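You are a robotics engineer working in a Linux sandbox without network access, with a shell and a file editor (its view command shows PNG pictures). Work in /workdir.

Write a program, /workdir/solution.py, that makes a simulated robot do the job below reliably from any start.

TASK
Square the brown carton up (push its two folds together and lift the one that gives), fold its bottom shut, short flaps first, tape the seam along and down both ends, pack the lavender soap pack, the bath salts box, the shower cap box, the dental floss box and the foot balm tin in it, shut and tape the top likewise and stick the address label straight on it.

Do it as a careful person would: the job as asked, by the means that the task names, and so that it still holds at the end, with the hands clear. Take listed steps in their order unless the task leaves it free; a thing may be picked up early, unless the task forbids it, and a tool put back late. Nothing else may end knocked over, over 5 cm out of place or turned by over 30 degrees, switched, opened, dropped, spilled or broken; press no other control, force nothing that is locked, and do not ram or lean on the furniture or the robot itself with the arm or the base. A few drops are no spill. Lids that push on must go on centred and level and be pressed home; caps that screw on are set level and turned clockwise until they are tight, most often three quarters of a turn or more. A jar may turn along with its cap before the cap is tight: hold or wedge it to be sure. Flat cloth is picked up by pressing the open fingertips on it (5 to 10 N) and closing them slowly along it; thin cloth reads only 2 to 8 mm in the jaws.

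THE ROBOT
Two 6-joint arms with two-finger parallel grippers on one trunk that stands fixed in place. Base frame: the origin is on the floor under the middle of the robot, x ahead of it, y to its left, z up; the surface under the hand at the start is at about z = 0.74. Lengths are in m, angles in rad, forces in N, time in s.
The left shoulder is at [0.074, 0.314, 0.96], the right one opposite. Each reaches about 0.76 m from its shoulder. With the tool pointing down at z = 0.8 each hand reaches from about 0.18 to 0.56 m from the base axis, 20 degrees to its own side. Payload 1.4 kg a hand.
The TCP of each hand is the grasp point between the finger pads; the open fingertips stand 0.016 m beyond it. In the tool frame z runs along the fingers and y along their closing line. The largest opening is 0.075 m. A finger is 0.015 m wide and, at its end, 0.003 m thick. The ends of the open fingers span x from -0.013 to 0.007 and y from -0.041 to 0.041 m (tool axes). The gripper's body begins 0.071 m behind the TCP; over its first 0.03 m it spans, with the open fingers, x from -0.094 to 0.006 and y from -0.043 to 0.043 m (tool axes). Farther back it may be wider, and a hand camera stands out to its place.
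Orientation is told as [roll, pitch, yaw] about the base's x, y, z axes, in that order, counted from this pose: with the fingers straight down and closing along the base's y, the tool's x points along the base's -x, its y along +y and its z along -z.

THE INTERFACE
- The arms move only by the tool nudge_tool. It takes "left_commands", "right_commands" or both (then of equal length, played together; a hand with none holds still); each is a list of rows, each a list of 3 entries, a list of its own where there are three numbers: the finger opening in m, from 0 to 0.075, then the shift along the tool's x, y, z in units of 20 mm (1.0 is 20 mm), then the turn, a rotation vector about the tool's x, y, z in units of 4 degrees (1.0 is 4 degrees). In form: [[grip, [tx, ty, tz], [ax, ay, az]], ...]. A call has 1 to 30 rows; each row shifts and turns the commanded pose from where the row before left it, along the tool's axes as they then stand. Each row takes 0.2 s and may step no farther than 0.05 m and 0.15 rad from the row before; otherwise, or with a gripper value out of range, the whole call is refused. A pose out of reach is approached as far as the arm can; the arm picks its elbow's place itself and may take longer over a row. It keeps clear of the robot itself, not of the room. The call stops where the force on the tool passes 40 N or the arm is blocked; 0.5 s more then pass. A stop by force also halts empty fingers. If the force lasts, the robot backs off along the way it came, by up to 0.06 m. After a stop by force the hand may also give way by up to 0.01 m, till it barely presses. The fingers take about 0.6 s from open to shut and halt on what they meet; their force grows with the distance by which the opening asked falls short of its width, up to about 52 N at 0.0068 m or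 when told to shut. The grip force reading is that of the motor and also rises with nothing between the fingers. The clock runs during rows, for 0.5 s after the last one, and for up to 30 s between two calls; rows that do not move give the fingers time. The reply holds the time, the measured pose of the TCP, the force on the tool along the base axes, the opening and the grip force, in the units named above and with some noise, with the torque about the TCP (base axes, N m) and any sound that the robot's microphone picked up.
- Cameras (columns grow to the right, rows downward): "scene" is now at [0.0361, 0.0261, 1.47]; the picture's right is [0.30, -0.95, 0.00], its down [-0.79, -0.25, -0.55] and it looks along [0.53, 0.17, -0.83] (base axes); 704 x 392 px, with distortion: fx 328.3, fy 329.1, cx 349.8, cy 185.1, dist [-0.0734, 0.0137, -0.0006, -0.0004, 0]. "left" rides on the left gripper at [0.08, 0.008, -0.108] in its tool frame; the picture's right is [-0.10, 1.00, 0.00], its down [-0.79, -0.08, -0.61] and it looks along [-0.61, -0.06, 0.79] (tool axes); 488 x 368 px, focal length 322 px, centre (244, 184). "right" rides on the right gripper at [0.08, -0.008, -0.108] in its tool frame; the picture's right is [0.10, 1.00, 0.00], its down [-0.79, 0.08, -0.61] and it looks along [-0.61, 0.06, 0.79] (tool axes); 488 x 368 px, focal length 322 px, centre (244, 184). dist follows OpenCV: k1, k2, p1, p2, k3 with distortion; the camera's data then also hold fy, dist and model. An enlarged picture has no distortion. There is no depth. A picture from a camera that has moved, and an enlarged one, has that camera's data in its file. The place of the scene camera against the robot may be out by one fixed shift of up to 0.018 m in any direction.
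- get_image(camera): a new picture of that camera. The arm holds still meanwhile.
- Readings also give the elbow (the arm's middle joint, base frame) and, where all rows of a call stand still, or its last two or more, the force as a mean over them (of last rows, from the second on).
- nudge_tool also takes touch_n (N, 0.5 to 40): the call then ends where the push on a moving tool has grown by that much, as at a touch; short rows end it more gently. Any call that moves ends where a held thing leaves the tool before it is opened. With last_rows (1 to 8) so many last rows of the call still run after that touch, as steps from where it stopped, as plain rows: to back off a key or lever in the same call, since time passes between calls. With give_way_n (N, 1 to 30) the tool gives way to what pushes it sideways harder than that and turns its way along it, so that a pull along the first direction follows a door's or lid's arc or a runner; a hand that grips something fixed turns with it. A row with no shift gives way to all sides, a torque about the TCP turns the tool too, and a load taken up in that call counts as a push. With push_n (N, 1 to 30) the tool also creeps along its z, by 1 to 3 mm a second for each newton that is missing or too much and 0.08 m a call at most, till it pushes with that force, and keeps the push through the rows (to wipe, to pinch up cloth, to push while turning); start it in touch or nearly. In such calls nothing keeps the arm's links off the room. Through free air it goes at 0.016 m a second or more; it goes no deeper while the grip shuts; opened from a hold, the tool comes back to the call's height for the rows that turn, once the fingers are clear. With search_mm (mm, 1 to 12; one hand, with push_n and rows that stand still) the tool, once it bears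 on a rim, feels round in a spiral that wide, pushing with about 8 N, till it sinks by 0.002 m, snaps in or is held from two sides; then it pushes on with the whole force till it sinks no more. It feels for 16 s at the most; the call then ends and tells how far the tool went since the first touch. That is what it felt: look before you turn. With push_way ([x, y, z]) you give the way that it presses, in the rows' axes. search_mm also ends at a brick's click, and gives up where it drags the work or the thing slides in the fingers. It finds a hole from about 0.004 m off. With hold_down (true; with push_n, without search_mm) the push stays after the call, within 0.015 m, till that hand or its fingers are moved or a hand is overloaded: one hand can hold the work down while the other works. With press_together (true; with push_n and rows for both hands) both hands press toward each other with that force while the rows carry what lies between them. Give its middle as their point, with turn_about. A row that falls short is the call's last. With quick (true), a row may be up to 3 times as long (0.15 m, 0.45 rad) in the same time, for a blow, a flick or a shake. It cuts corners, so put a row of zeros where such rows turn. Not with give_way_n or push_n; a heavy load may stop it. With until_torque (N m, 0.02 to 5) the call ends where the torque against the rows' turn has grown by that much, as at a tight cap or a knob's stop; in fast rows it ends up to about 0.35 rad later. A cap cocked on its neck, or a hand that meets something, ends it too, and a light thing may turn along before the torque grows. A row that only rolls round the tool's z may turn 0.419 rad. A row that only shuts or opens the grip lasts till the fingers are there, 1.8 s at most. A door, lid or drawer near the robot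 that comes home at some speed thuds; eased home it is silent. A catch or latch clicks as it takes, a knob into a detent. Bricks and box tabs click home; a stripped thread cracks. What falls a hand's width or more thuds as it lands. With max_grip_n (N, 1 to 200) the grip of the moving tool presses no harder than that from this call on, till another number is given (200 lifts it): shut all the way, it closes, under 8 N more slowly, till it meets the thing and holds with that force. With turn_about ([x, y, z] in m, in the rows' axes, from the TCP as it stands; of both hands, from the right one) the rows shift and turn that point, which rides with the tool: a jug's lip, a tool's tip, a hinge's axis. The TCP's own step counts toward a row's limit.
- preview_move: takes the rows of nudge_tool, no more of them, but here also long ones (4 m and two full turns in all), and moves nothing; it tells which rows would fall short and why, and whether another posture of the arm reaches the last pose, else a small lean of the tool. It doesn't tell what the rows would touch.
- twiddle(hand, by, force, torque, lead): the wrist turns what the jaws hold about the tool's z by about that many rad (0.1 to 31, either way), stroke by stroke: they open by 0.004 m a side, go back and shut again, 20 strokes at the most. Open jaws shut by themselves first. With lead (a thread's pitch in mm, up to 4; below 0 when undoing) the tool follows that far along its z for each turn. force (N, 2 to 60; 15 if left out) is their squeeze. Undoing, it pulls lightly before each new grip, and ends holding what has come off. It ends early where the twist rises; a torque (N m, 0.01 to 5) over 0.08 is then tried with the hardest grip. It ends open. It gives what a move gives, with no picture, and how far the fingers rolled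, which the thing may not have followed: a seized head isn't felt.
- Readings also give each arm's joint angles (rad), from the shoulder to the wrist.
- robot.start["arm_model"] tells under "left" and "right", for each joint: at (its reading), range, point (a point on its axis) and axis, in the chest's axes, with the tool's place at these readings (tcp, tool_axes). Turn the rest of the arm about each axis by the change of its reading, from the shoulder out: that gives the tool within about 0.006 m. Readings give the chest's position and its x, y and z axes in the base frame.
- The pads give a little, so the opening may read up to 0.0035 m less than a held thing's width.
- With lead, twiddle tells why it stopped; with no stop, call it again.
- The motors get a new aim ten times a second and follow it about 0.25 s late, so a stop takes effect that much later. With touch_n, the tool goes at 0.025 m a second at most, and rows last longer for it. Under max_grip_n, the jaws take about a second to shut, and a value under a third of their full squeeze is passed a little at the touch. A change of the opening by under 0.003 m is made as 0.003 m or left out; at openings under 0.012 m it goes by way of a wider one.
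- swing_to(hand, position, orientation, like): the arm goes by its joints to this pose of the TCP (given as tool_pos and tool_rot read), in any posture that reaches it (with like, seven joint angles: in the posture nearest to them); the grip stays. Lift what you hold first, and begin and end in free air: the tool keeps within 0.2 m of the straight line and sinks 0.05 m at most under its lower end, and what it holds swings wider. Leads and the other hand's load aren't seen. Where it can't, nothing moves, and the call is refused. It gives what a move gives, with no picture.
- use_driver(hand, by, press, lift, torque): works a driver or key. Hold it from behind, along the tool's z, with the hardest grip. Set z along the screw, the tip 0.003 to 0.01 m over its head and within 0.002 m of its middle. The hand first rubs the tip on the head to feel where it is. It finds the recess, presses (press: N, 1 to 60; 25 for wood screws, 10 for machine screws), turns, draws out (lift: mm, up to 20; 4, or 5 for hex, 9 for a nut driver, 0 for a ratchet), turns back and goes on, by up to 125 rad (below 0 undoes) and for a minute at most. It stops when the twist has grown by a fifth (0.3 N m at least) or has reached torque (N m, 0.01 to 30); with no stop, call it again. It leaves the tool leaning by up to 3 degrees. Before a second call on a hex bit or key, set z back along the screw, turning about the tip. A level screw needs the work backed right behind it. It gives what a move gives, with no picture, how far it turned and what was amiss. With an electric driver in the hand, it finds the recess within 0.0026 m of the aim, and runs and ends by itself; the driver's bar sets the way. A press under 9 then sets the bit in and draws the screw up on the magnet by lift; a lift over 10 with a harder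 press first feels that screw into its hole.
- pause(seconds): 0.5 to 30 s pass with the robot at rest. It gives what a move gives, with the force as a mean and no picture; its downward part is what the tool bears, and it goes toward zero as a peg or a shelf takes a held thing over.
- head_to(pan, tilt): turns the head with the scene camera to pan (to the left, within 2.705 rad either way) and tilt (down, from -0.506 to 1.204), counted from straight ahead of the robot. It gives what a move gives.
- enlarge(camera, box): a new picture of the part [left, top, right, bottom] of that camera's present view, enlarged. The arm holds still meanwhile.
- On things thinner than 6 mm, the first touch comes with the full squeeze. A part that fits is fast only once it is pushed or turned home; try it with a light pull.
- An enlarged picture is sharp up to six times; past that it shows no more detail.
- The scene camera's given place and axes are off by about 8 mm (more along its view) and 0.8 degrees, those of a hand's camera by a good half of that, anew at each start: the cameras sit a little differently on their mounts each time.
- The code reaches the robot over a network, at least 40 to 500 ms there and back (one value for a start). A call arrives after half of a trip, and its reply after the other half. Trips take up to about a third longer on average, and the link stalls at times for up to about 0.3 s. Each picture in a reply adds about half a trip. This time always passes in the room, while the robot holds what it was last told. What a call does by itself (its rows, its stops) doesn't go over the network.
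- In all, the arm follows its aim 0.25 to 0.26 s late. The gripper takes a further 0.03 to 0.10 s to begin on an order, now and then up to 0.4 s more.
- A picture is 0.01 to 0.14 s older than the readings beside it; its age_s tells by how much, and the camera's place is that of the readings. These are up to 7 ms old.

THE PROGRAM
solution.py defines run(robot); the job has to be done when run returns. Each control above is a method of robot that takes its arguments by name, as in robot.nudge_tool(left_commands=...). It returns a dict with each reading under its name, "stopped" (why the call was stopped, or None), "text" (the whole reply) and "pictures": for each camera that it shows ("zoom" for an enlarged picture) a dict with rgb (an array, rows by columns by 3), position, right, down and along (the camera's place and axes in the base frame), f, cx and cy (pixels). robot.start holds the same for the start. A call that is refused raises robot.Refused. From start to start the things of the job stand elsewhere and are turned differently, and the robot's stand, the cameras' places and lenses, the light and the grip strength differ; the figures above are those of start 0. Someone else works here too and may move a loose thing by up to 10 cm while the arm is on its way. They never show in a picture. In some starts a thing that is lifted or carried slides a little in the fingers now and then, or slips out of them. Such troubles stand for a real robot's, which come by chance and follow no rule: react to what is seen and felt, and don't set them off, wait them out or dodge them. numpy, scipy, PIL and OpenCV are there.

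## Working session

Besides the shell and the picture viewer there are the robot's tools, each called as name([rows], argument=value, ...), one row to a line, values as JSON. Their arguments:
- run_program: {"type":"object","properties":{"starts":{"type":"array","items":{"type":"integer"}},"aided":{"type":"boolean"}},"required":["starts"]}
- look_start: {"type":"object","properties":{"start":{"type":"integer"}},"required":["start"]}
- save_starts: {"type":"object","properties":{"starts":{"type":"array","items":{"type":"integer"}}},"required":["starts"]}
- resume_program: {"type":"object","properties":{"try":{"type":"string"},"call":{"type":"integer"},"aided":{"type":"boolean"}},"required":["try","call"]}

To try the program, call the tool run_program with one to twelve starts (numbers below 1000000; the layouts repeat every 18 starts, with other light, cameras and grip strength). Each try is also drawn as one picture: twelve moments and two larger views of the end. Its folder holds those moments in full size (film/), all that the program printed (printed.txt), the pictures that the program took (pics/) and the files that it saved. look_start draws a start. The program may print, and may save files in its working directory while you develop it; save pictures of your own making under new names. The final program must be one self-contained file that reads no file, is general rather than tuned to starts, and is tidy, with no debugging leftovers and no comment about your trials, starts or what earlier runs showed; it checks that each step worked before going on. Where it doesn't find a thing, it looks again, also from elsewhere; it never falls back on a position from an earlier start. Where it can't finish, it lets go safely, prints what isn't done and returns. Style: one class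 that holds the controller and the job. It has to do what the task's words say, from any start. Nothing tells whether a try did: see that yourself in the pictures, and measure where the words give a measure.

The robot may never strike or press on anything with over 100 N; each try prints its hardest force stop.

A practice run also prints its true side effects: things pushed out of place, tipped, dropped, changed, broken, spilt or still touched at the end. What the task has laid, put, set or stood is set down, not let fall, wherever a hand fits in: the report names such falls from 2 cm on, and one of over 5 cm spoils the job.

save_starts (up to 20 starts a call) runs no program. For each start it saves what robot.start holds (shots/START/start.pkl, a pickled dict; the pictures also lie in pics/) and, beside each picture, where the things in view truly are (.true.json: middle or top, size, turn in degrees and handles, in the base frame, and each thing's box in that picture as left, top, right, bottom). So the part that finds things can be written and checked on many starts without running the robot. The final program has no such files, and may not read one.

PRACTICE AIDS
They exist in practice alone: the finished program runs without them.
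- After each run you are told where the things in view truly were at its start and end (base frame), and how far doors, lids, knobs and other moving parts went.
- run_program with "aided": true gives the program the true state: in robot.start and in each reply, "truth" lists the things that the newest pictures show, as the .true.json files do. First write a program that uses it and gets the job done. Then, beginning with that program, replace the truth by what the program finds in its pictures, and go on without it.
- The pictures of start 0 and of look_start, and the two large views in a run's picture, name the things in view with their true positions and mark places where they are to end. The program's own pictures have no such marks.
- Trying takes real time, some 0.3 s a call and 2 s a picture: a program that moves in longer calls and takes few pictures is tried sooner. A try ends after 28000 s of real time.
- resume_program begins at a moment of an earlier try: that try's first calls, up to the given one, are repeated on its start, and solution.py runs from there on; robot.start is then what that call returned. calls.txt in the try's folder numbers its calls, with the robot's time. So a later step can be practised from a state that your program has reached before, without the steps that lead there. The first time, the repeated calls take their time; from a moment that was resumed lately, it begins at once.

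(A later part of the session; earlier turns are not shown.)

```bash
cd /workdir && cat src/d_square.py
```

```text
    # ---------------------------------------------------------------- squaring the carton up

    def panels(self):
        return [] if self.carton is None else placed(self.carton, carton_panels(self.shear, self.flaps))

    def under_hinge(self):
        """The table under the middle of the flat carton's back flap's hinge: y away from its edge, z up."""
        middle = place(self.carton @ flap_frame(FLAT, BACK, 0))
        return flat_pose(*middle[:2], yaw_of(self.carton))

    def slide(self, goal, period, top, reach):
        """Both hands press on the carton's top, within a reach of its middle, and slide it as near as can be to a goal."""
        start, (middle, half) = (*self.carton[:2, 3], yaw_of(self.carton)), self.hull()
        foot = inv(flat_pose(*start))
        walls = placed(foot, self.panels()[:4])

        def ways(counts, x, y, turn, bow_x, bow_y, *presses):
            keys = [start, start, ((start[0] + x) / 2 + bow_x, (start[1] + y) / 2 + bow_y, start[2] + turn / 2),
                    (x, y, start[2] + turn)]
            feet = flat_pose(*glide(keys, counts))
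            return feet, {hand: feet @ moved(along, across, top) @ leaning(*lean)
                          for hand, (along, across, *lean) in zip(HANDS, (presses[:5], presses[5:]))}

        def rating(x, y, turn, *choice):
            feet, poses = ways((2, 2, 2), x, y, turn, *choice)
            feet = joined(feet, feet[:, -1:])
            poses = {hand: raised(joined(way, way[:, -1:]), vec(0.04, 0, 0, 0, 0, 0, 0.04)) for hand, way in poses.items()}
            options = dict(push=-SLIDING * Z, opening=0, more=placed(feet, walls[:4 * (top > 0.05)]))
            room = np.min([self.rate('left', poses['left'], other=inverse('right', poses['right'])[0], **options),
                           self.rate('right', poses['right'], other=False, **options),
                           self.berth(feet[:, 2:-1] @ foot @ self.carton @ middle, half) + 0.01], 0)
            miss = (np.hypot(x - goal[0], y - goal[1]) + 0.002 * np.abs(wrap(start[2] + turn - goal[2], period))
                    + 0.2 * np.hypot(*choice[:2]))
            narrow = np.maximum(1.4 * reach[0] - np.abs(choice[2] - choice[7]), 0)
            return np.minimum(room, 0.012) - (0.05 * miss + 0.05 * narrow + 2e-5 * (choice[5] + choice[10]))[:, 0]

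        press = [(-reach[0], reach[0]), (-reach[1], reach[1]), (-180, 180), (0, 35), (-180, 180)]
        near = vec(*goal[:2], wrap(goal[2] - start[2], period), 0, 0)[:, None] + np.outer((0.08, 0.1, 25, 0.08, 0.08), (-1, 1))
        choice, rate = self.search(rating, list(near) + press * 2, 0.005)
        print('!slide', np.round(choice, 2), r1([rate]))
        self.demand(rate + 0.01, 'slide the carton')
        feet, poses = ways((1, 9, 9), *choice)
        for hand in HANDS:
            self.travel(hand, raised(poses[hand][0], 0.04), 0)
        self.play({hand: self.steps(hand, raised(poses[hand][0], vec(0.025, 0.012, 0.004, 0))) for hand in HANDS})
        pushes = {hand: SLIDING * (0.3 * unit(np.diff(place(way), axis=0, prepend=place(way[:1]) + Z)) - Z)
                  for hand, way in poses.items()}
        self.play({hand: self.steps(hand, joined(way, way[-1], way[-1]), push=np.r_[pushes[hand], [-SLIDING * Z] * 2])
                   for hand, way in poses.items()})
        self.play({hand: self.steps(hand, raised(poses[hand][-1], vec(0, 0.015, 0.04))) for hand in HANDS})
        self.carton = feet[-1] @ foot @ self.carton

    def find_flat(self):
        self.park(*HANDS)
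        self.things['carton'] = self.carton
        self.find('carton')
        self.survey([self.scene_picture(place(self.carton), 0.24)])

    def pinch(self, along, side, skew, roll, opening=0.071):
        """The tool with one fingertip at the back flap's hinge, rolled about that hinge."""
        rolled = self.under_hinge() @ moved(0, 0, 0.008) @ spun(-X, roll) @ moved(along, -0.0052, 0.0036 - 0.04 * along)
        return rolled @ spun(X, 7) @ leaning(90 + 90 * np.sign(side), skew) @ pose(Z * TIP - contact(side, opening))

    def plan_pinch(self):
        """The numbers of the pinch that rolls the farthest, and whether it has room and rolls far enough."""
        def rating(along, side, skew, roll):
            room = self.rate('right', self.pinch(along, side, skew, roll * vec(0, 0.5, 1)), push=-PINCH_PRESS * Z, opening=OPEN)
            return np.minimum(room - 0.008, 0) * 1e4 + (roll + 8 * np.sign(side) - 0.3 * np.abs(skew - wish))[:, 0]

        wish = self.random.uniform(10, 30) if self.failures else 25
        choice, rate = self.search(rating, [(-0.01, 0.055), (-1, 1), (0, 30), (25, 60)])
        print('!pinch', r1(choice[0]), r1([*choice[1:], rate], 1))
        return choice, rate > 47

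    def raise_flap(self):
        """Pinches the back flap between a fingertip at its hinge and one at its edge, and bends it up."""
        along, side, skew, roll = self.plan_pinch()[0]
        pinch = partial(self.pinch, along, side, skew)
        press = np.r_[-PINCH_PRESS * Z, contact(side, 0.071)]
        self.travel('right', raised(pinch(0, OPEN), 0.025), OPEN)
        self.glance('right')
        for _ in range(5):
            start = pinch(0, OPEN)
            self.follow('right', raised(start, vec(0.018, 0.011, 0.006, 0.003, 0.001, 0)), OPEN)
            self.move('right', start, push=np.r_[-PINCH_PRESS * Z, contact(side, OPEN)])
            self.follow('right', [pinch(0)] * 3, 0.056, press, max_grip_n=PINCH_GRIP)
            width = self.state['right_grip_width']
            self.rep('pinch',0)
            if 0.0645 < width < 0.0735:
                break
            self.follow('right', raised(start, vec(0, 0, 0.01, 0.02)), OPEN)
            self.carton = pose((0.069 - width if width > 0.059 else -0.009) * self.under_hinge()[:3, 1]) @ self.carton
        else:
            raise Trouble('the fingers do not find the edge of the flap')
        self.play({'right': [step for angle in np.r_[np.linspace(3, roll, int(roll / 3)), [roll] * 10] for step in
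                             self.steps('right', [pinch(angle)],
                                        push=np.r_[press, -self.under_hinge()[:3, 0] * angle / 150])]})
        self.rep('roll',0)
        self.move('right', self.aimed('right'), opening=OPEN, max_grip_n=200)
        self.move('right', raised(pinch(0.6 * roll, OPEN), 0.035))
        self.park('right')
        self.flaps = np.array([[0, 0, -rest_after(roll - 3), 0], [0] * 4])
        if not self.read_flaps(self.confirm(), 13)[BACK]:
            raise Trouble('the back flap has not come up')
        self.flaps *= np.arange(4) == BACK

    def scoop(self, along, side, skew, lean):
        """The tool at the raised back flap for a given opening, and the depth to which it takes the flap."""
        rest = -self.flaps[UPPER, BACK] * DEG
        edge = vec(-FLAP * np.cos(rest) - 0.002, 0.0087 + FLAP * np.sin(rest))
        lowest = 0.0105 + 0.008 * np.abs(np.sin(skew * DEG))
        depth = np.minimum((edge[1] - lowest) / np.cos(lean * DEG), 0.03)
        frame = self.under_hinge() @ moved(-along, *edge) @ spun(X, lean)

        def tool(opening, short=0.0, above=0.0):
            return frame @ moved(0, opening / 2 - short, above - depth) @ leaning(90 + 90 * np.sign(side), skew)

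        return tool, depth

    def holds(self, values, grips):
        """The carton's frame and the hands' poses for values of (x, y, yaw, tilt, lift, shear, front, back flap)."""
        carton, shear = standing(*values[:5]), values[5]
        return carton, {hand: carton @ flap_frame(shear, wall, values[6 + wall // 2]) @ grips[hand]
                        for hand, wall in (('left', FRONT), ('right', BACK))}

    def plan_squaring(self):
        """Chooses the two grips and the way of the carton from lying flat to standing, bent well past square."""
        lying_at = [*place(self.carton)[:2], yaw_of(self.carton), 0, 0, FLAT, 0]

        def layout(along, side, skew, lean, left_along, left_side, left_skew, x, y, yaw, tilt, peak, turn, more, splay,
                   end_x, end_y, back):
            tool, depth = self.scoop(along, side, skew, lean)
            grips = {'right': flap_grip(along, depth, -side, skew),
                     'left': flap_grip(left_along, 0.026, left_side, left_skew)}
            keys = [lying_at + [lean - 90], lying_at + [-peak], lying_at + [-rest_after(peak)],
                    [x, y, yaw, tilt, 0, FLAT, 0, -rest_after(peak)],
                    [(2 * x + end_x) / 3, (2 * y + end_y) / 3, yaw + turn, 90, 0.015, 50, -splay, -splay],
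                    [end_x, end_y, yaw + turn + more, 90, 0.015, OVERBEND, -splay, -splay],
                    [end_x, end_y, yaw + turn + more + back, 90, 0.01, 90, -splay, -splay]]
            return tool, grips, keys

        def rating(*choice):
            tool, grips, keys = layout(*choice)
            values = glide(keys, (1, 1, 3, 2, 2, 1))
            carton, poses = self.holds(values, grips)
            flaps = placed(carton, carton_panels(values[5], [[values[6], 0, values[7], 0], [0] * 4])[4:8])
            left, right, away = poses['left'][:, 4:], inverse('right', poses['right'][:, 4:])[0], moved(0, 0, -0.05)
            return np.min([
                self.rate('right', tool(0.05, 0.009, vec(0, 0.045)), opening=0.05, other=False),
                self.rate('right', poses['right'], (), opening=0, other=False, more=flaps[:2] + flaps[3:]),
                self.rate('left', left, (), opening=0, other=right, more=[(T[:, 4:], half) for T, half in flaps[1:]]),
                self.rate('left', left[:, :1] @ away, (), opening=0.045, other=right[:, :1],
                          more=[(T[:, 4:5], half) for T, half in flaps[1:]]),
                *(inverse(hand, poses[hand][:, -1] @ away)[1] / 10 for hand in HANDS),
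                self.free_space(carton_points(carton[:, 2:], values[5][:, 2:])) - 0.01,
                self.on_table(carton_points(carton[:, -1:], 90.0)).min((-1, -2)) - 0.005], 0)

        self.opening['right'] = 0
        y, least_lean = self.carton[1, 3], max(20, 57 + self.flaps[UPPER, BACK])
        choice, rate = self.search(rating, [(-0.085, -0.02), (-1, 1), (-30, 30), (least_lean, 60),
                                            (0.045, 0.09), (-1, 1), (-25, 25), (0.3, 0.5), (y - 0.12, y + 0.12),
                                            (-150, -40), (40, 70), (70, 90), (-70, 20), (-110, 0), (0, 20),
                                            (0.32, 0.52), (-0.2, 0.1), (-30, 60)], 0.014)
        self.opening['right'] = OPEN
        print('!plan', r1(choice[[0, 4, 7, 8, 15, 16]]), r1(choice[[1, 5]] > 0, 1), r1(choice[[2, 3, 6, 9, 10, 11, 12, 13, 14, 17]], 1), r1([rate]))
        self.demand(rate, 'square the carton up')
        return layout(*choice)

    def shear_now(self, grips):
        """The shear that follows from where the two hands hold the front and the back flap."""
        front, back = (self.tool(hand) @ inv(grips[hand]) for hand in HANDS)
        across, along = place(back) - place(front), unit(front[:3, 0] - back[:3, 0])
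        return np.arctan2(np.linalg.norm(np.cross(across, along)), across @ along) / DEG

    def carry(self, values, grips, effort=0.0):
        """Both hands carry the carton through values (see holds) and shear it with an effort in N."""
        carton, poses = self.holds(values, grips)
        way = (carton @ spun(Z, values[5]))[:, :3, 1] * np.reshape(effort, (-1, 1))
        steps = {hand: [self.steps(hand, [T], push=np.r_[-SIDE[hand] * force + 0.5 * Z, 0, 0, FLAP - 0.01])[0]
                        for T, force in zip(poses[hand], way)] for hand in HANDS}
        self.carton = carton[-1]
        self.play(steps)

    def grip_seen(self, hand, wall):
        """How a hand holds an upper flap, by the carton's surveyed pose."""
        T = inv(self.carton @ flap_frame(self.shear, wall, self.flaps[UPPER, wall])) @ self.tool(hand)
        side, (along, _, height) = np.sign(T[0, 0]), apply(T, Z * TIP)
        skew = np.arctan2(-side * T[0, 2], -T[2, 2]) / DEG
        print('!grip', hand, r1([along, _, FLAP - height]), r1([side, skew], 1))
        return flap_grip(along, FLAP - height, side, skew)

    def join_in(self, grips):
        """The left hand takes the front flap of the carton that the right one holds up."""
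        def goal():
            return self.carton @ flap_frame(FLAT, FRONT, 0) @ grips['left']

        self.travel('left', goal() @ moved(0, 0, -0.065), 0.045)
        for _ in range(3):
            pictures = [self.scene_picture(place(self.carton), 0.24), self.hand_picture('left')]
            shares = self.survey(pictures, (0.01,) * 3, (4, 4, 3), 0, [[0, 0, 5, 0], [0] * 4], (30, 20, 12, 6, 3, 3))
            self.rep('tilt',0)
            if min(shares) > 0.4:
                grips['right'] = self.grip_seen('right', BACK)
                self.follow('left', goal() @ moved(0, 0, np.linspace(-0.045, 0, 7)))
                self.grip('left', 0)
                if self.has_flap('left'):
                    return
                self.grip('left', 0.045)
                self.move('left', goal() @ moved(0, 0, -0.065), 0.012)
        raise Trouble('the left hand does not get the front flap')

    def square_up(self):
        """Raises the back flap, lifts the carton by it, and opens it with both hands till it stays square."""
        self.shear, self.flaps = FLAT, np.zeros((2, 4))
        self.find_flat()
        for attempt in range(2):
            x, y, _ = place(self.under_hinge())
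            handy = 0.35 < x < 0.49 and -0.3 < y < -0.05 and -118 < yaw_of(self.carton) < -68
            if handy and self.plan_pinch()[1] and (attempt or self.failures % 3 < 2):
                break
            self.slide((0.45, -0.1, -90), 360, 0.007, (0.16, 0.04))
            self.find_flat()
        self.raise_flap()
        self.rep('up',0)
        tool, grips, keys = self.plan_squaring()
        self.travel('right', tool(0.05, 0.009, 0.045), 0.05)
        self.follow('right', tool(0.05, *glide([(0.009, 0.045), (0.009, 0), (0, 0)], (6, 3))))
        self.play({'right': [self.steps('right', [tool(opening)], opening)[0] for opening in (0.042, 0.034, 0.026)]})
        self.move('right', tool(0.018), opening=0)
        self.move('right', self.holds(glide([keys[0]] * 2, [1]), grips)[1]['right'][0], 0.008)
        self.check_flap('right')
        _, poses = self.holds(glide(keys[:3], (6, 6)), grips)
        hinge, shares = place(inv(grips['right']) @ moved(grips['right'][0, 3], 0, 0)), vec(5, 7, 9, 10, 10, 10, 8, 6, 4, 2, 1, 0)
        pushes = np.array([np.r_[-0.8 * share * Z, hinge, -0.04 * share * self.carton[:3, 0]] for share in shares])
        self.follow('right', poses['right'][:6], push=pushes[:6])
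        self.robot.pause(seconds=4)
        self.rep('bent',0.24)
        self.follow('right', poses['right'][6:], push=pushes[6:])
        carton, poses = self.holds(glide(keys[2:4], [16]), grips)
        self.follow('right', poses['right'], push=np.r_[0.5 * Z, 0, 0, 0.06])
        self.carton, self.flaps[UPPER, BACK] = carton[-1], keys[3][7]
        try:
            self.join_in(grips)
        except Trouble:
            self.park('left')
            self.follow('right', poses['right'][::-1], push=np.r_[0.5 * Z, 0, 0, 0.06])
            self.carton = lying(*keys[0][:3])
            raise
        self.carry(glide(keys[3:5], [12]), grips, np.linspace(1, 2.5, 12))
        self.carry(glide(keys[4:6], [16]), grips, np.linspace(2.5, 4.5, 16))
        self.robot.pause(seconds=10)
        self.rep(round(self.shear_now(grips)))
        down = keys[6][:4] + [-0.004] + keys[6][5:]
        self.carry(glide(keys[5:] + [down], (14, 3)), grips, np.r_[np.linspace(4, 0, 8), [0] * 9])
        self.rep(round(self.shear_now(grips)),0)
        self.play({hand: self.steps(hand, joined(*[self.aimed(hand)] * 3), 0.04) for hand in HANDS})
        self.play({hand: self.steps(hand, self.aimed(hand) @ moved(0, 0, np.linspace(-0.01, -0.05, 5))) for hand in HANDS})
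        self.carton, self.shear = standing(*down[:3]), 90.0
        self.flaps[UPPER] = (-5, 0, -28, 0)
        self.look_over((3, 2, 8, 2), 8)
```

```bash
cd /workdir && cat dryall.sh mk.sh e.py && cat dry.py | head -120; grep -v '^seen' /tmp/dry/17.txt | head -50
```

```text
#!/bin/bash
cd /workdir; cp solution.py /tmp/sol.py; echo ${@:-0 1 2 3 4 5 7 8 9 10 11 12 13 14 15 16 17} | tr ' ' '\n' | SOL=/tmp/sol.py xargs -P2 -n1 python3 dry.py -q > /tmp/dryall.txt 2>&1; sort -n -s /tmp/dryall.txt | cut -c1-330
#!/bin/bash
# mk.sh e.py [run tag]  : with run+tag embeds that saved state and prints the call to resume from
cd /workdir; cat src/[a-w]_*.py src/x_dev.py "$1" > solution.py
if [ -n "$2" ]; then python3 - "$2" "$3" <<'PY'
import sys,glob,base64,pickle,re
d=glob.glob('/workdir/runs/'+sys.argv[1]+'*')[0];f=glob.glob(d+'/**/'+sys.argv[2]+'.pkl',recursive=True)[0];b=open(f,'rb').read()
open('/workdir/solution.py','a').write('\nSTATE=%r\n'%base64.b64encode(b))
c=pickle.loads(b)['_clock'];print(d,c,[l.strip()[:70] for l in open(d+'/calls.txt') if 'pause' in l and any(abs(float(x)-c)<.8 for x in re.findall(r'\d+\.\d+',l))])
PY
fi
python3 -m py_compile solution.py
TRIES=4;QUIET=2
def run(robot): s=go(robot)
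"dry run of solution.py on a perfect, contact-free robot: dry.py [-q] start..."
import glob,json,sys,pickle,numpy as np,runpy,os,io,contextlib,traceback
os.environ['OMP_NUM_THREADS']='1'
os.makedirs('/tmp/dry',exist_ok=True);os.chdir('/tmp/dry');g=runpy.run_path(os.environ.get('SOL','/workdir/solution.py'));globals().update({k:v for k,v in g.items() if not k.startswith('__')})
CORNER={0:(598,213),1:(560,60),2:(490,250),3:(608,225),4:(603,58),5:(552,113),6:(471,-239),7:(517,217),8:(602,103),9:(491,183),10:(551,44),11:(507,56),12:(559,145),13:(552,47),14:(542,47),15:(642,222),16:(543,74),17:(510,88)}
def truths(i):
    out={}
    for j in [i]+list(range(i%18,200,18)):
        for f in sorted(glob.glob(f'/workdir/shots/{j}/pics/*.true.json'),reverse=True):
            t=json.load(open(f));t=t if isinstance(t,list) else [v for v in t.values() if isinstance(v,list)][0]
            for x in t:
                if 'centre' in x: out.setdefault(x['name'],x)
    return out
class Dry:
    class Refused(Exception): pass
    def __init__(s,i):
        s.i=i;s.start=pickle.load(open('/workdir/shots/%s/start.pkl'%(i if i<36 else i%18),'rb'));s.pics=s.start['pictures']
        s.T={h:pose(s.start[h+'_tool_pos'],Rotation.from_euler('xyz',s.start[h+'_tool_rot']).as_matrix()@DOWN) for h in HANDS}
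        if 'STATE' in g:
            import base64;d=pickle.loads(base64.b64decode(STATE));s.T=dict(d['command'])
            for h in HANDS:s.start[h+'_grip_width']=d['opening'][h]
        s.n=0;s.start.update(s.rep())
    def rep(s):
        r={"stopped":None,"text":"(rip"}
        for h in HANDS: r[h+'_tool_pos']=list(s.T[h][:3,3]);r[h+'_tool_rot']=list(Rotation.from_matrix(s.T[h][:3,:3]@DOWN).as_euler('xyz'))
        return r
    def nudge_tool(s,**k):
        s.n+=1;r={}
        for h in HANDS:
            for gq,t,a in k.get(h+'_commands',[]): s.T[h]=s.T[h]@pose(np.array(t)*.02,from_rotvec(np.array(a)*4*DEG));r[h+'_grip_width']=max(gq,.069*(gq==.056),0 if any(f.name=='stick_label' for f in traceback.extract_stack()) else .003)
        return {**s.rep(),**r}
    def pause(s,**k): return s.rep()
    head_to=preview_move=swing_to=pause
def look_round(s):
    i=s.robot.i;s.park(*HANDS);f=f'/workdir/lay/{i%18}.pkl'
    if os.path.exists(f):
        d=pickle.load(open(f,'rb'));s.table=d['table']
        for n,T in d['things'].items(): s.put(n,T)
    else:
        s.table=flat_pose(*vec(*CORNER[i%18])/1e3,-45*(i%18==6));T=truths(i)
        for n in [*THINGS,'carton']:
            t=T.get({'carton':'brown carton','gun':'blue tape gun','label':'address label'}.get(n,n))
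            if t is None: F=s.table@{'label':moved(.12,-.37,0),'gun':moved(-.08,-.6,0),'carton':moved(-.1,-.25,0)@spun(Z,-90)}.get(n,moved(-.1,.3,0))
            else: F=flat_pose(*t['centre'][:2],t['yaw']);F=F@moved(.075,0,0) if n=='carton' else F@spun(Z,90) if n=='label' else F
            s.put(n,F)
    s.room['furniture']=placed(s.table,FURNITURE)
P=Packer;P.look_round=look_round;P.survey=lambda s,p,*a,**k:[1.0]*len(p);P.roll_up=lambda s,seam,p:s.steer_from(vec(.106,0,.012));P.roll_down=lambda s,seam,p:s.steer_from(vec(-ROLLED,0,-.006))
P.rollrep=P.rep=P.dsave=P.hand_picture=P.scene_picture=P.dfound=P.dlog=lambda *a,**k:0
P.find=lambda s,n:s.things[n];P.still_there=P.holding=P.taped=P.labelled=P.lies_in_carton=P.carton_stays=lambda *a,**k:True
def lic(s,n):
    sp=next(r[n] for r in ROWS if n in r);s.packed[n],=placed(inv(s.carton)@floor_of(s.carton)@moved(sp,ROW,0),[box_of(GOODS[n])]);s.park(*HANDS);return True
P.lies_in_carton=lic
def lo(s,*a,**k):
    s.park(*HANDS)
    if a==(5,) and not s.flaps[0].any(): s.flaps[0]=(0,4,0,9)
P.look_over=lo
P.where_held=lambda s,name,grasp:grasp
P.labelled=lambda s:label_place(s.carton,1,1)
P.find=lambda s,n:s.things[n]
P.glance=lambda s,h:0;P.read_flaps=lambda s,*a:[True]*4;P.flap_left_open=lambda s:False;P.dheld=lambda *a:0
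P.find_flat=lambda s:s.park(*HANDS)
g["print"].__globals__["QUIET"]=0;g["print"].__globals__["open"]=lambda *a:io.StringIO()
args=[a for a in sys.argv[1:] if a[0]!='-'];quiet='-q' in sys.argv
for i in map(int,args):
    d=Dry(i);out=io.StringIO();t0=time.process_time();err=''
    try:
        with contextlib.redirect_stdout(out): g['run'](d)
    except Exception: err='\n'.join([f'{f.name}:{f.lineno} {f.line[:110]}' for f in traceback.extract_tb(sys.exc_info()[2])[-3:]]+[repr(sys.exc_info()[1])[:200]])
    L=out.getvalue().split('\n');open(f'/tmp/dry/{i}.txt','w').write('\n'.join(L)+err)
    print(i,'calls',d.n,'cpu',round(time.process_time()-t0),'drags',sum('!drag' in l for l in L),'gaps',sum('cmdgap' in l for l in L),*[l[:150] for l in L if l.startswith(('Not','?'))],err,flush=True)
    if not quiet: print(*[l[l.index('!'):][:150] for l in L if '!' in l and 'cmdgap' not in l][-24:],*[l[l.index('!'):] for l in L if 'cmdgap' in l][:4],sep='\n')

# 0 finding the things t=0 cpu=0

# 1 laying the tape gun ready t=0 cpu=0
!park [   0.414   -0.608 -130.      -0.062   19.233] [60]
!carry [-0.062 20.031] [18]
~ [-1, -1, 0, -1, 6, -1]~~ [-1, -1, 0, -1, 6, -1]
# 2 squaring the carton up t=0 cpu=1
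!slide [  0.38  -0.15   7.47  -0.     0.    -0.15  -0.01 -32.5    0.    36.23   0.14   0.03 -72.27   0.   114.2 ] [8]
!slide [   0.38   -0.15   -0.87   -0.01   -0.     -0.14   -0.02   15.7     0.    102.7     0.11    0.04  178.42    0.5  -131.62] [8]
!pinch [-10] [0, 0, 51, 45]
!plan [-46, 45, 300, -70, 320, -86] [1, 1] [-30, 34, 17, -150, 64, 82, -42, -45, 18, 19] [-6]
? step 2 there is no room to square the carton up square_up:1620 plan_squaring:1561 demand:877
!slide [   0.38   -0.15    0.94   -0.     -0.     -0.13    0.01  157.95    0.11  154.07    0.14    0.01 -154.6     2.62 -118.01] [8]
!slide [ 0.38 -0.15 -0.66 -0.   -0.   -0.15  0.01  2.77  0.26 92.63  0.15 -0.02 42.34  0.   85.04] [8]
!pinch [55] [-1, 29, 49, 41]
!plan [-23, 82, 300, -152, 337, -84] [1, 1] [-30, 35, 16, -148, 62, 79, -70, -12, 17, -2] [-9]
? step 2 there is no room to square the carton up square_up:1620 plan_squaring:1561 demand:877
!slide [   0.38   -0.15    0.11   -0.01    0.     -0.15    0.03   -0.98    0.4    34.73    0.16    0.01 -174.79    0.57 -108.85] [8]
!slide [  0.38  -0.15  -0.81  -0.     0.    -0.15  -0.04 -17.24   0.    62.77   0.15   0.01 -42.52   0.09  60.4 ] [8]
!pinch [-10] [0, 0, 51, 44]
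!plan [-38, 77, 300, -76, 344, -107] [1, 1] [-30, 34, 19, -150, 62, 84, -48, -17, 13, -8] [-6]
? step 2 there is no room to square the carton up square_up:1620 plan_squaring:1561 demand:877
!slide [  0.38  -0.15   0.89  -0.    -0.    -0.15   0.02   2.58   0.    27.48   0.16   0.01 109.43   0.    25.88] [8]
!slide [   0.38   -0.15   -0.06   -0.     -0.01   -0.15   -0.03 -167.65    0.    -74.19    0.13   -0.01  -27.43    0.   -154.14] [8]
!pinch [-10] [0, 0, 51, 47]
!plan [-85, 45, 345, -150, 323, -108] [1, 1] [-30, 34, 22, -149, 49, 88, -70, -21, 5, 9] [-6]
!cmdgap [402, 138, 4] travel 962
!cmdgap [437, 10, 60] square_up 1635
!cmdgap [55, 10, 60] travel 962
!grip right [-86, 2, 23] [-1, -30]
!cmdgap [49, 10, 60] join_in 1599
!cmdgap [52, 10, 60] grip 794

# 3 folding the short flaps of the bottom t=0 cpu=44
!here [56.903 16.748 52.    24.185] [-84]
!there [ 0.329 -0.102 81.272 62.092 19.73  52.121 21.714] [11]
!drag 1 [8] left 0 [ 0.  1. 63.] [329, -102, 81] [0]
!here [61.539 22.478 52.059 19.785] [12]

# 4 folding the front flap of the bottom t=0 cpu=50
!here [-0.396  0.567 58.491 79.144] [6]

# 5 folding the back flap of the bottom t=0 cpu=51
!here [-0.057 -0.13  76.    72.   ] [-7]
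!there [ 0.349 -0.116 89.546 -0.782 -0.715 76.    80.305] [4]
!drag 1 [8] left 0 [ 0.    1.   -0.57] [349, -116, 90] [0]
!here [-0.279 -0.702 76.    80.109] [4]

# 6 taping the bottom t=0 cpu=59
```

```bash
cd /workdir && cat src/b_motion.py src/w_job.py
```

```text
class Packer:
    """Controls the two arms and does the packing job."""

    def __init__(self, robot):
        self.robot = robot
        self.state = dict(robot.start)
        self.random = np.random.default_rng(0)
        self.room = {'robot': [PLATE, MAST], 'table': [block((-1, -2, 0), (2, 2, TABLE))]}
        self.table, self.overview, self.rolling, self.sounds, self.failures = None, None, None, [], 0
        self.things, self.homes, self.packed, self.sizes, self.weight = {}, {}, {}, dict(GOODS), 1.0
        self.carton, self.shear, self.flaps, self.stands = None, FLAT, np.zeros((2, 4)), []
        self.opening = {hand: self.state[hand + '_grip_width'] for hand in HANDS}
        self.carried, self.held, self.load = (dict.fromkeys(HANDS) for _ in range(3))
        self.errors = {'scene': np.zeros(6), 'left': np.zeros(12), 'right': np.zeros(12)}
        self.mounts = {hand: inv(self.read_pose(hand)) @ camera_pose(self.state['pictures'][hand]) for hand in HANDS}
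        self.trims = {hand: np.zeros(6) for hand in HANDS}
        self.aim, self.command, self.lead = {}, {}, {hand: np.zeros(6) for hand in HANDS}
        for hand in HANDS:
            self.restart(hand)

    # ---------------------------------------------------------------- arm control

    def read_pose(self, hand):
        axes = Rotation.from_euler('xyz', self.state[hand + '_tool_rot']).as_matrix() @ DOWN
        return pose(self.state[hand + '_tool_pos'], axes)

    def joint_error(self, hand):
        """How far the links truly stand from what the motors read: fixed offsets and the first joint's play."""
        return self.errors[hand][:6] + self.trims[hand] - vec(0.6 * self.lead[hand][0], 0, 0, 0, 0, 0)

    def trim(self, hand, errors):
        """Sets the further joint errors that hold in the present posture."""
        self.aim[hand], self.trims[hand] = self.aim[hand] + errors - self.trims[hand], errors

    def joints(self, hand):
        return inverse(hand, self.read_pose(hand))[0] + self.joint_error(hand)

    def tool(self, hand):
        return forward(hand, self.joints(hand))

    def tip(self, hand):
        return apply(self.tool(hand), Z * TIP)

    def aimed(self, hand):
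        return forward(hand, self.aim[hand])

    def force(self, hand, point=Z * TIP):
        """The force on a point of the tool, from how far each joint is bent away from its command."""
        q = inverse(hand, self.read_pose(hand))[0]
        points, axes, tcp, R = chain(hand, q)
        bent = q - inverse(hand, self.command[hand])[0] + self.lead[hand] + bend_for(hand, q, self.load[hand])
        levers = np.cross(axes, tcp + R @ point - points) / (STIFFNESS * FRICTION_LEAD)[:, None]
        return np.linalg.lstsq(levers, bent / FRICTION_LEAD, rcond=None)[0]

    def restart(self, hand):
        """Takes the measured pose as the commanded one, as the robot does after a stop."""
        self.command[hand] = self.read_pose(hand)
        self.aim[hand], self.lead[hand] = self.joints(hand), np.zeros(6)

    def synchronise(self, hand):
        """Tells the robot the commanded pose outright, since rows only add to it. The hand has to be in free air."""
        T = self.command[hand]
        angles = Rotation.from_matrix(T[:3, :3] @ DOWN).as_euler('xyz')
        self.state.update(self.robot.swing_to(hand=hand, position=place(T).tolist(), orientation=angles.tolist(),
                                              like=self.state[hand + '_joint angles']))

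    def rows_for(self, hand, steps):
        """Rows for steps of (joint angles, opening, force to push with), with friction and load fed forward."""
        rows = []
        for q, opening, push in steps:
            change = q - self.aim[hand]
            self.lead[hand] = np.clip(self.lead[hand] + 6 * change, -FRICTION_LEAD, FRICTION_LEAD)
            bend = bend_for(hand, q, push) + bend_for(hand, q, self.load[hand])
            motors = q - self.joint_error(hand) + self.lead[hand] + bend
            goal = forward(hand, np.clip(motors, Q_MIN + 0.01, Q_MAX - 0.01))
            parts = []
            for T in line(self.command[hand], goal, 0.049, 0.148):
                step = inv(self.command[hand]) @ T
                parts.append([float(np.clip(opening, 0, OPEN)), (step[:3, 3] / 0.02).tolist(),
                              (rotvec(step[:3, :3]) / (4 * DEG)).tolist()])
                self.command[hand] = T
            rows.append(parts)
            self.aim[hand], self.opening[hand] = q, opening
        return rows

    def play(self, steps, **options):
        """Plays joint steps for one hand or both together."""
        count = max(map(len, steps.values()))
        parts = {hand: self.rows_for(hand, s + s[-1:] * (count - len(s))) for hand, s in steps.items()}
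        self.dcheck()
        rows = {hand: [] for hand in steps}
        for k in range(count):
            longest = max(len(parts[hand][k]) for hand in steps)
            for hand in steps:
                part = parts[hand][k]
                rows[hand] += part + [[part[-1][0], [0, 0, 0], [0, 0, 0]]] * (longest - len(part))
        for first in range(0, max(map(len, rows.values())), 30):
            commands = {hand + '_commands': r[first:first + 30] for hand, r in rows.items()}
            self.state.update(self.robot.nudge_tool(**commands, **options))
            self.dwatch()
            if self.state['stopped']:
                for hand in HANDS:
                    self.restart(hand)
                raise Trouble(f"the arm was stopped: {self.state['stopped']}")

    def steps(self, hand, poses, opening=None, push=None):
        q, margin = inverse(hand, np.array(poses))
        if margin.min() < -0.15:
            raise Trouble(f'the {hand} hand cannot reach that far')
        pushes = push if np.ndim(push) == 2 else [push] * len(q)
        return [(one, self.opening[hand] if opening is None else opening, push) for one, push in zip(q, pushes)]

    def follow(self, hand, poses, opening=None, push=None, **options):
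        self.play({hand: self.steps(hand, poses, opening, push)}, **options)

    def grip(self, hand, opening, **options):
        self.follow(hand, [self.aimed(hand)] * 2, opening, **options)

    def move(self, hand, goal, step=0.02, opening=None, push=None, **options):
        """Moves one hand in a straight line."""
        self.follow(hand, line(self.aimed(hand), goal, step), opening, push, **options)

    # ---------------------------------------------------------------- way finding

    def clearance(self, hand, q, ignore=(), opening=None, other=True, more=(), held=None):
        """Least distance of the arm at joint angles (..., 6) from the room, from more blocks and from the other arm."""
        centres, radii = arm_balls(hand, q, self.opening[hand] if opening is None else opening,
                                   self.held[hand] if held is None else held)
        centres, least = centres.astype(np.float32), np.full(centres.shape[:-2], 1.0)
        if 'tips' in ignore:
            centres, radii = np.delete(centres, FINGERTIPS, -2), np.delete(radii, FINGERTIPS)
        for name, blocks in {**self.room, 'more': more}.items():
            first = 4 if name == 'robot' else 0
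            for obstacle in () if name in ignore else blocks:
                least = np.minimum(least, (block_distance(obstacle, centres[..., first:, :]) - radii[first:]).min(-1))
        guards = apply(forward(hand, q - self.errors[hand][:6]), GUARDS[:, :3])
        for obstacle in GUARDED:
            least = np.minimum(least, (block_distance(obstacle, guards) - GUARDS[:, 3]).min(-1))
        least = np.minimum(least, ball_gap(centres[..., 16:, :], radii[16:], centres[..., :10, :], radii[:10]) + 0.01)
        if other is not False:
            mate = OTHER[hand]
            theirs = arm_balls(mate, self.aim[mate] if other is True else other, self.opening[mate], self.held[mate])
            least = np.minimum(least, ball_gap(centres, radii, *theirs) - 0.01)
        return least

    def rate(self, hand, ways, ignore=('tips',), push=None, **options):
        """How much room each of some ways (..., poses, 4, 4) leaves: to obstacles, and to joint limits (a tenth)."""
        q, margin = inverse(hand, ways)
        room = np.minimum(margin / 10, self.clearance(hand, q, ignore, **options))
        if push is not None:
            q = q + bend_for(hand, q, push)
            limits = np.minimum(q - Q_MIN, Q_MAX - q).min(-1) / 10
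            options.update(more=(), held=np.empty((0, 4)))
            room = np.minimum(np.minimum(room, limits), self.clearance(hand, q, set(self.room) - {'robot'}, **options))
        return room.min(-1)

    def free_space(self, points, ignore=()):
        """How far points (..., poses, n, 3) stay from the things on the table."""
        return np.min([block_distance(obstacle, points).min((-1, -2)) for name, blocks in self.room.items()
                       for obstacle in blocks if name != 'table' and name not in ignore], 0)

    def search(self, rating, ranges, enough=-np.inf):
        """The numbers within their ranges that rate best, and that rate. It tries anew while that is not enough.

        Clouds of random trials move toward their best members and shrink; the worse half is dropped now and then.
        """
        low, high = np.array(ranges, float).T
        best, best_rate = None, -np.inf

        def rated(trials):
            nonlocal best, best_rate
            numbers = low + trials.reshape(-1, len(low)) * (high - low)
            rates = rating(*numbers.T[..., None])
            if rates.max() > best_rate:
                best, best_rate = numbers[rates.argmax()], rates.max()
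            return rates.reshape(trials.shape[:-1])

        for _ in range(3):
            trials = self.random.random((3, 192, len(low)))
            middles = np.vstack(trials)[np.argsort(-np.concatenate([rated(part) for part in trials]))[:12], None]
            spreads = np.full(middles.shape, 0.18)
            for k in range(6 + len(low)):
                size = 192 // len(middles)
                trials = np.clip(middles + spreads * self.random.normal(size=(len(middles), size, len(low))), 0, 1)
                rates = rated(trials)
                elite = np.take_along_axis(trials, np.argsort(-rates)[:, :size // 5, None], 1)
                weights = np.log((size // 5 + 0.5) / np.arange(1, size // 5 + 1))[None]
                weights /= weights.sum()
                spreads = np.sqrt(0.6 * spreads ** 2 + 0.4 * weights @ (elite - middles) ** 2)
                middles = weights @ elite
                if (k + 1) % (2 + len(low) // 6) == 0:
                    kept = np.argsort(-rates.max(1))[:max(len(middles) // 2, 1)]
                    middles, spreads = middles[kept], spreads[kept]
            if best_rate >= enough:
                break
        return best, best_rate

    def demand(self, rate, purpose):
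        if rate < -0.006:
            raise Trouble(f'there is no room to {purpose}')

    def way_out(self, hand, q, ignore):
        """Joint angles that lead as directly as can be from a tight place to where there is room."""
        way = [q]
        while len(way) < 7 and (room := self.clearance(hand, way[-1], ignore)) < 0.03:
            trials = way[-1] + vec(0.015, 0.03, 0.045)[:, None, None] * unit(self.random.normal(size=(400, 6))) / SWEEPS
            within = np.minimum(trials - Q_MIN, Q_MAX - trials).min(-1) > 0.02
            gains = (self.clearance(hand, trials, ignore) - room) * within / vec(1, 2, 3)[:, None]
            best = gains.min(0).argmax()
            if gains[:, best].min() < 0.0008:
                break
            way.append(trials[-1, best])
        return way

    def plan(self, hand, start, goal, ignore=(), gap=0.025):
        """A way through joint space that keeps clear of everything (two trees grown toward each other)."""
        ends = np.array([start, goal])
        end_gaps = np.minimum(self.clearance(hand, ends, ignore), gap) - 0.002

        def free(a, b):
            count = int(np.abs((b - a) * SWEEPS).max() / 0.02) + 2
            q = np.linspace(a, b, count)
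            away = np.abs((q[:, None] - ends) * SWEEPS).max(-1)
            needed = np.minimum((end_gaps + 0.08 * away).min(-1), gap)
            return all((self.clearance(hand, q[i::3], ignore) >= needed[i::3]).all() for i in range(min(3, count)))

        if free(start, goal):
            return [start, goal]
        trees = [([start], [None]), ([goal], [None])]
        low = np.maximum(ends.min(0) - 0.9, Q_MIN + vec(.1, .1, .5, .1, .1, .1))
        high = np.minimum(ends.max(0) + 0.9, Q_MAX - 0.1)

        def nearest(tree, q):
            return int(np.linalg.norm((np.array(tree[0]) - q) * SWEEPS, axis=1).argmin())

        def branch(tree, i):
            return [] if i is None else branch(tree, tree[1][i]) + [tree[0][i]]

        for attempt in range(1500):
            tree, mate = trees[attempt % 2], trees[1 - attempt % 2]
            wish = self.random.uniform(low, high)
            i = nearest(tree, wish)
            reach = wish - tree[0][i]
            new = tree[0][i] + reach * min(1, self.random.uniform(0.05, 0.4) / np.linalg.norm(reach * SWEEPS))
            if not free(tree[0][i], new):
                continue
            tree[0].append(new)
            tree[1].append(i)
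            j = nearest(mate, new)
            if free(new, mate[0][j]):
                way = branch(tree, len(tree[0]) - 1) + branch(mate, j)[::-1]
                way = way[::-1] if attempt % 2 else way
                for _ in range(25):
                    if len(way) > 2:
                        a, b = sorted(self.random.choice(len(way) - 1, 2, replace=False))
                        p, q = (way[k] + (way[k + 1] - way[k]) * self.random.random() for k in (a, b))
                        if free(p, q):
                            way = way[:a + 1] + [p, q] + way[b + 1:]
                return way
        if gap < 0.005:
            raise Trouble(f'there is no free way for the {hand} arm')
        return self.plan(hand, start, goal, ignore, gap / 2)

    def travel(self, hand, goal, opening=None, ignore=(), pace=1.0):
        """Takes the hand to a pose through free air."""
        q, margin = inverse(hand, goal)
        if margin < -0.1:
            raise Trouble(f'the {hand} hand cannot reach that far')
        q, opening = np.clip(q, Q_MIN + 0.02, Q_MAX - 0.02), self.opening[hand] if opening is None else opening
        self.trim(hand, np.zeros(6))
        for _ in range(3):
            self.opening[hand] = max(opening, self.opening[hand])
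            self.room['carton'] = self.panels()
            try:
                out, back = self.way_out(hand, self.aim[hand], ignore), self.way_out(hand, q, ignore)
                way = out[:-1] + self.plan(hand, out[-1], back[-1], ignore) + back[-2::-1]
            finally:
                del self.room['carton']
            fine = np.vstack([np.linspace(a, b, 40) for a, b in zip(way, way[1:])])
            _, _, tcp, R = chain(hand, fine)
            rows = np.r_[0, np.cumsum(np.maximum(np.linalg.norm(np.diff(tcp, axis=0), axis=1) / 0.04,
                                                 np.linalg.norm(np.diff(R, axis=0), axis=(1, 2)) / 0.18))] / pace
            marks = rows[-1] - np.r_[np.linspace(rows[-1], 1, int(rows[-1]) + 1)[1:], 0.4, 0.1, 0]
            path = np.column_stack([np.interp(marks, rows, column) for column in fine.T])
            self.play({hand: [(one, opening, None) for one in path]})
            miss = np.abs((self.joints(hand) - q) / FRICTION_LEAD).max()
            print('~', r1((self.joints(hand) - q) / FRICTION_LEAD, 1), end='') if miss > 2.5 else 0
            if miss < 9:
                if miss > 3.5:
                    with suppress(self.robot.Refused):
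                        self.synchronise(hand)
                    print('~~', r1((self.joints(hand) - q) / FRICTION_LEAD, 1), end='')
                return
            print('?desync', hand, r1(self.joints(hand) - q))
            self.restart(hand)
            self.synchronise(hand)
        raise Trouble(f'the {hand} arm does not follow its command')

    # ---------------------------------------------------------------- the job

    def let_go(self):
        """Sets down what the hands carry, opens them and takes them clear."""
        taken = [carried[0] for carried in self.carried.values() if carried]
        for hand in HANDS:
            with suppress(Trouble, self.robot.Refused):
                if self.carried[hand] and self.holding(hand):
                    self.lay(hand, self.things[self.carried[hand][0]])
                self.release(hand, min(self.state[hand + '_grip_width'] + 0.022, OPEN))
                if self.clearance(hand, self.aim[hand], more=self.panels()) < 0.02:
                    ways = [self.aimed(hand) @ moved(0, 0, -0.05), raised(self.aimed(hand), 0.05)]
                    self.move(hand, max(ways, key=lambda T: min(inverse(hand, T)[1], 0)), 0.012)
                self.park(hand)
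        if self.shear != FLAT:
            with suppress(Trouble):
                self.look_over(10, 4)
        for name in taken:
            with suppress(Trouble):
                if name not in GOODS or not self.lies_in_carton(name):
                    self.find(name)

    def shutting(self, end, peak):
        return [(f'folding the short flaps of the {end}', self.fold_short_flaps, peak),
                (f'folding the front flap of the {end}', self.crease, FRONT),
                (f'folding the back flap of the {end}', self.crease, BACK), (f'taping the {end}', self.tape)]

    def work(self):
        """Does the steps in their order. A step that goes wrong is tried again."""
        steps = [('finding the things', self.look_round),
                 ('laying the tape gun ready', lambda: self.move_gun(self.turning_place())),
                 ('squaring the carton up', self.square_up), *self.shutting('bottom', 150),
                 ('turning the carton over', self.turn_over),
                 *((f'packing the {name}', self.pack, name) for row in ROWS for name in row), *self.shutting('top', 138),
                 ('laying the label on', self.stick_label), ('pressing the label', self.press_label),
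                 ('putting the tape gun back', lambda: self.move_gun(self.homes['gun']))]
        for number, (name, step, *arguments) in enumerate(steps):
            if self.dstep(number, name): continue
            for self.failures in range(7):
                try:
                    step(*arguments)
                    break
                except (Trouble, self.robot.Refused) as trouble:
                    reason = trouble
                    self.dtrouble(trouble)
                    self.let_go()
            else:
                print(f'Not done, because {reason}:', ', '.join(name for name, *_ in steps[number:]))
                return
        print('The carton is packed, taped and labelled.')
```

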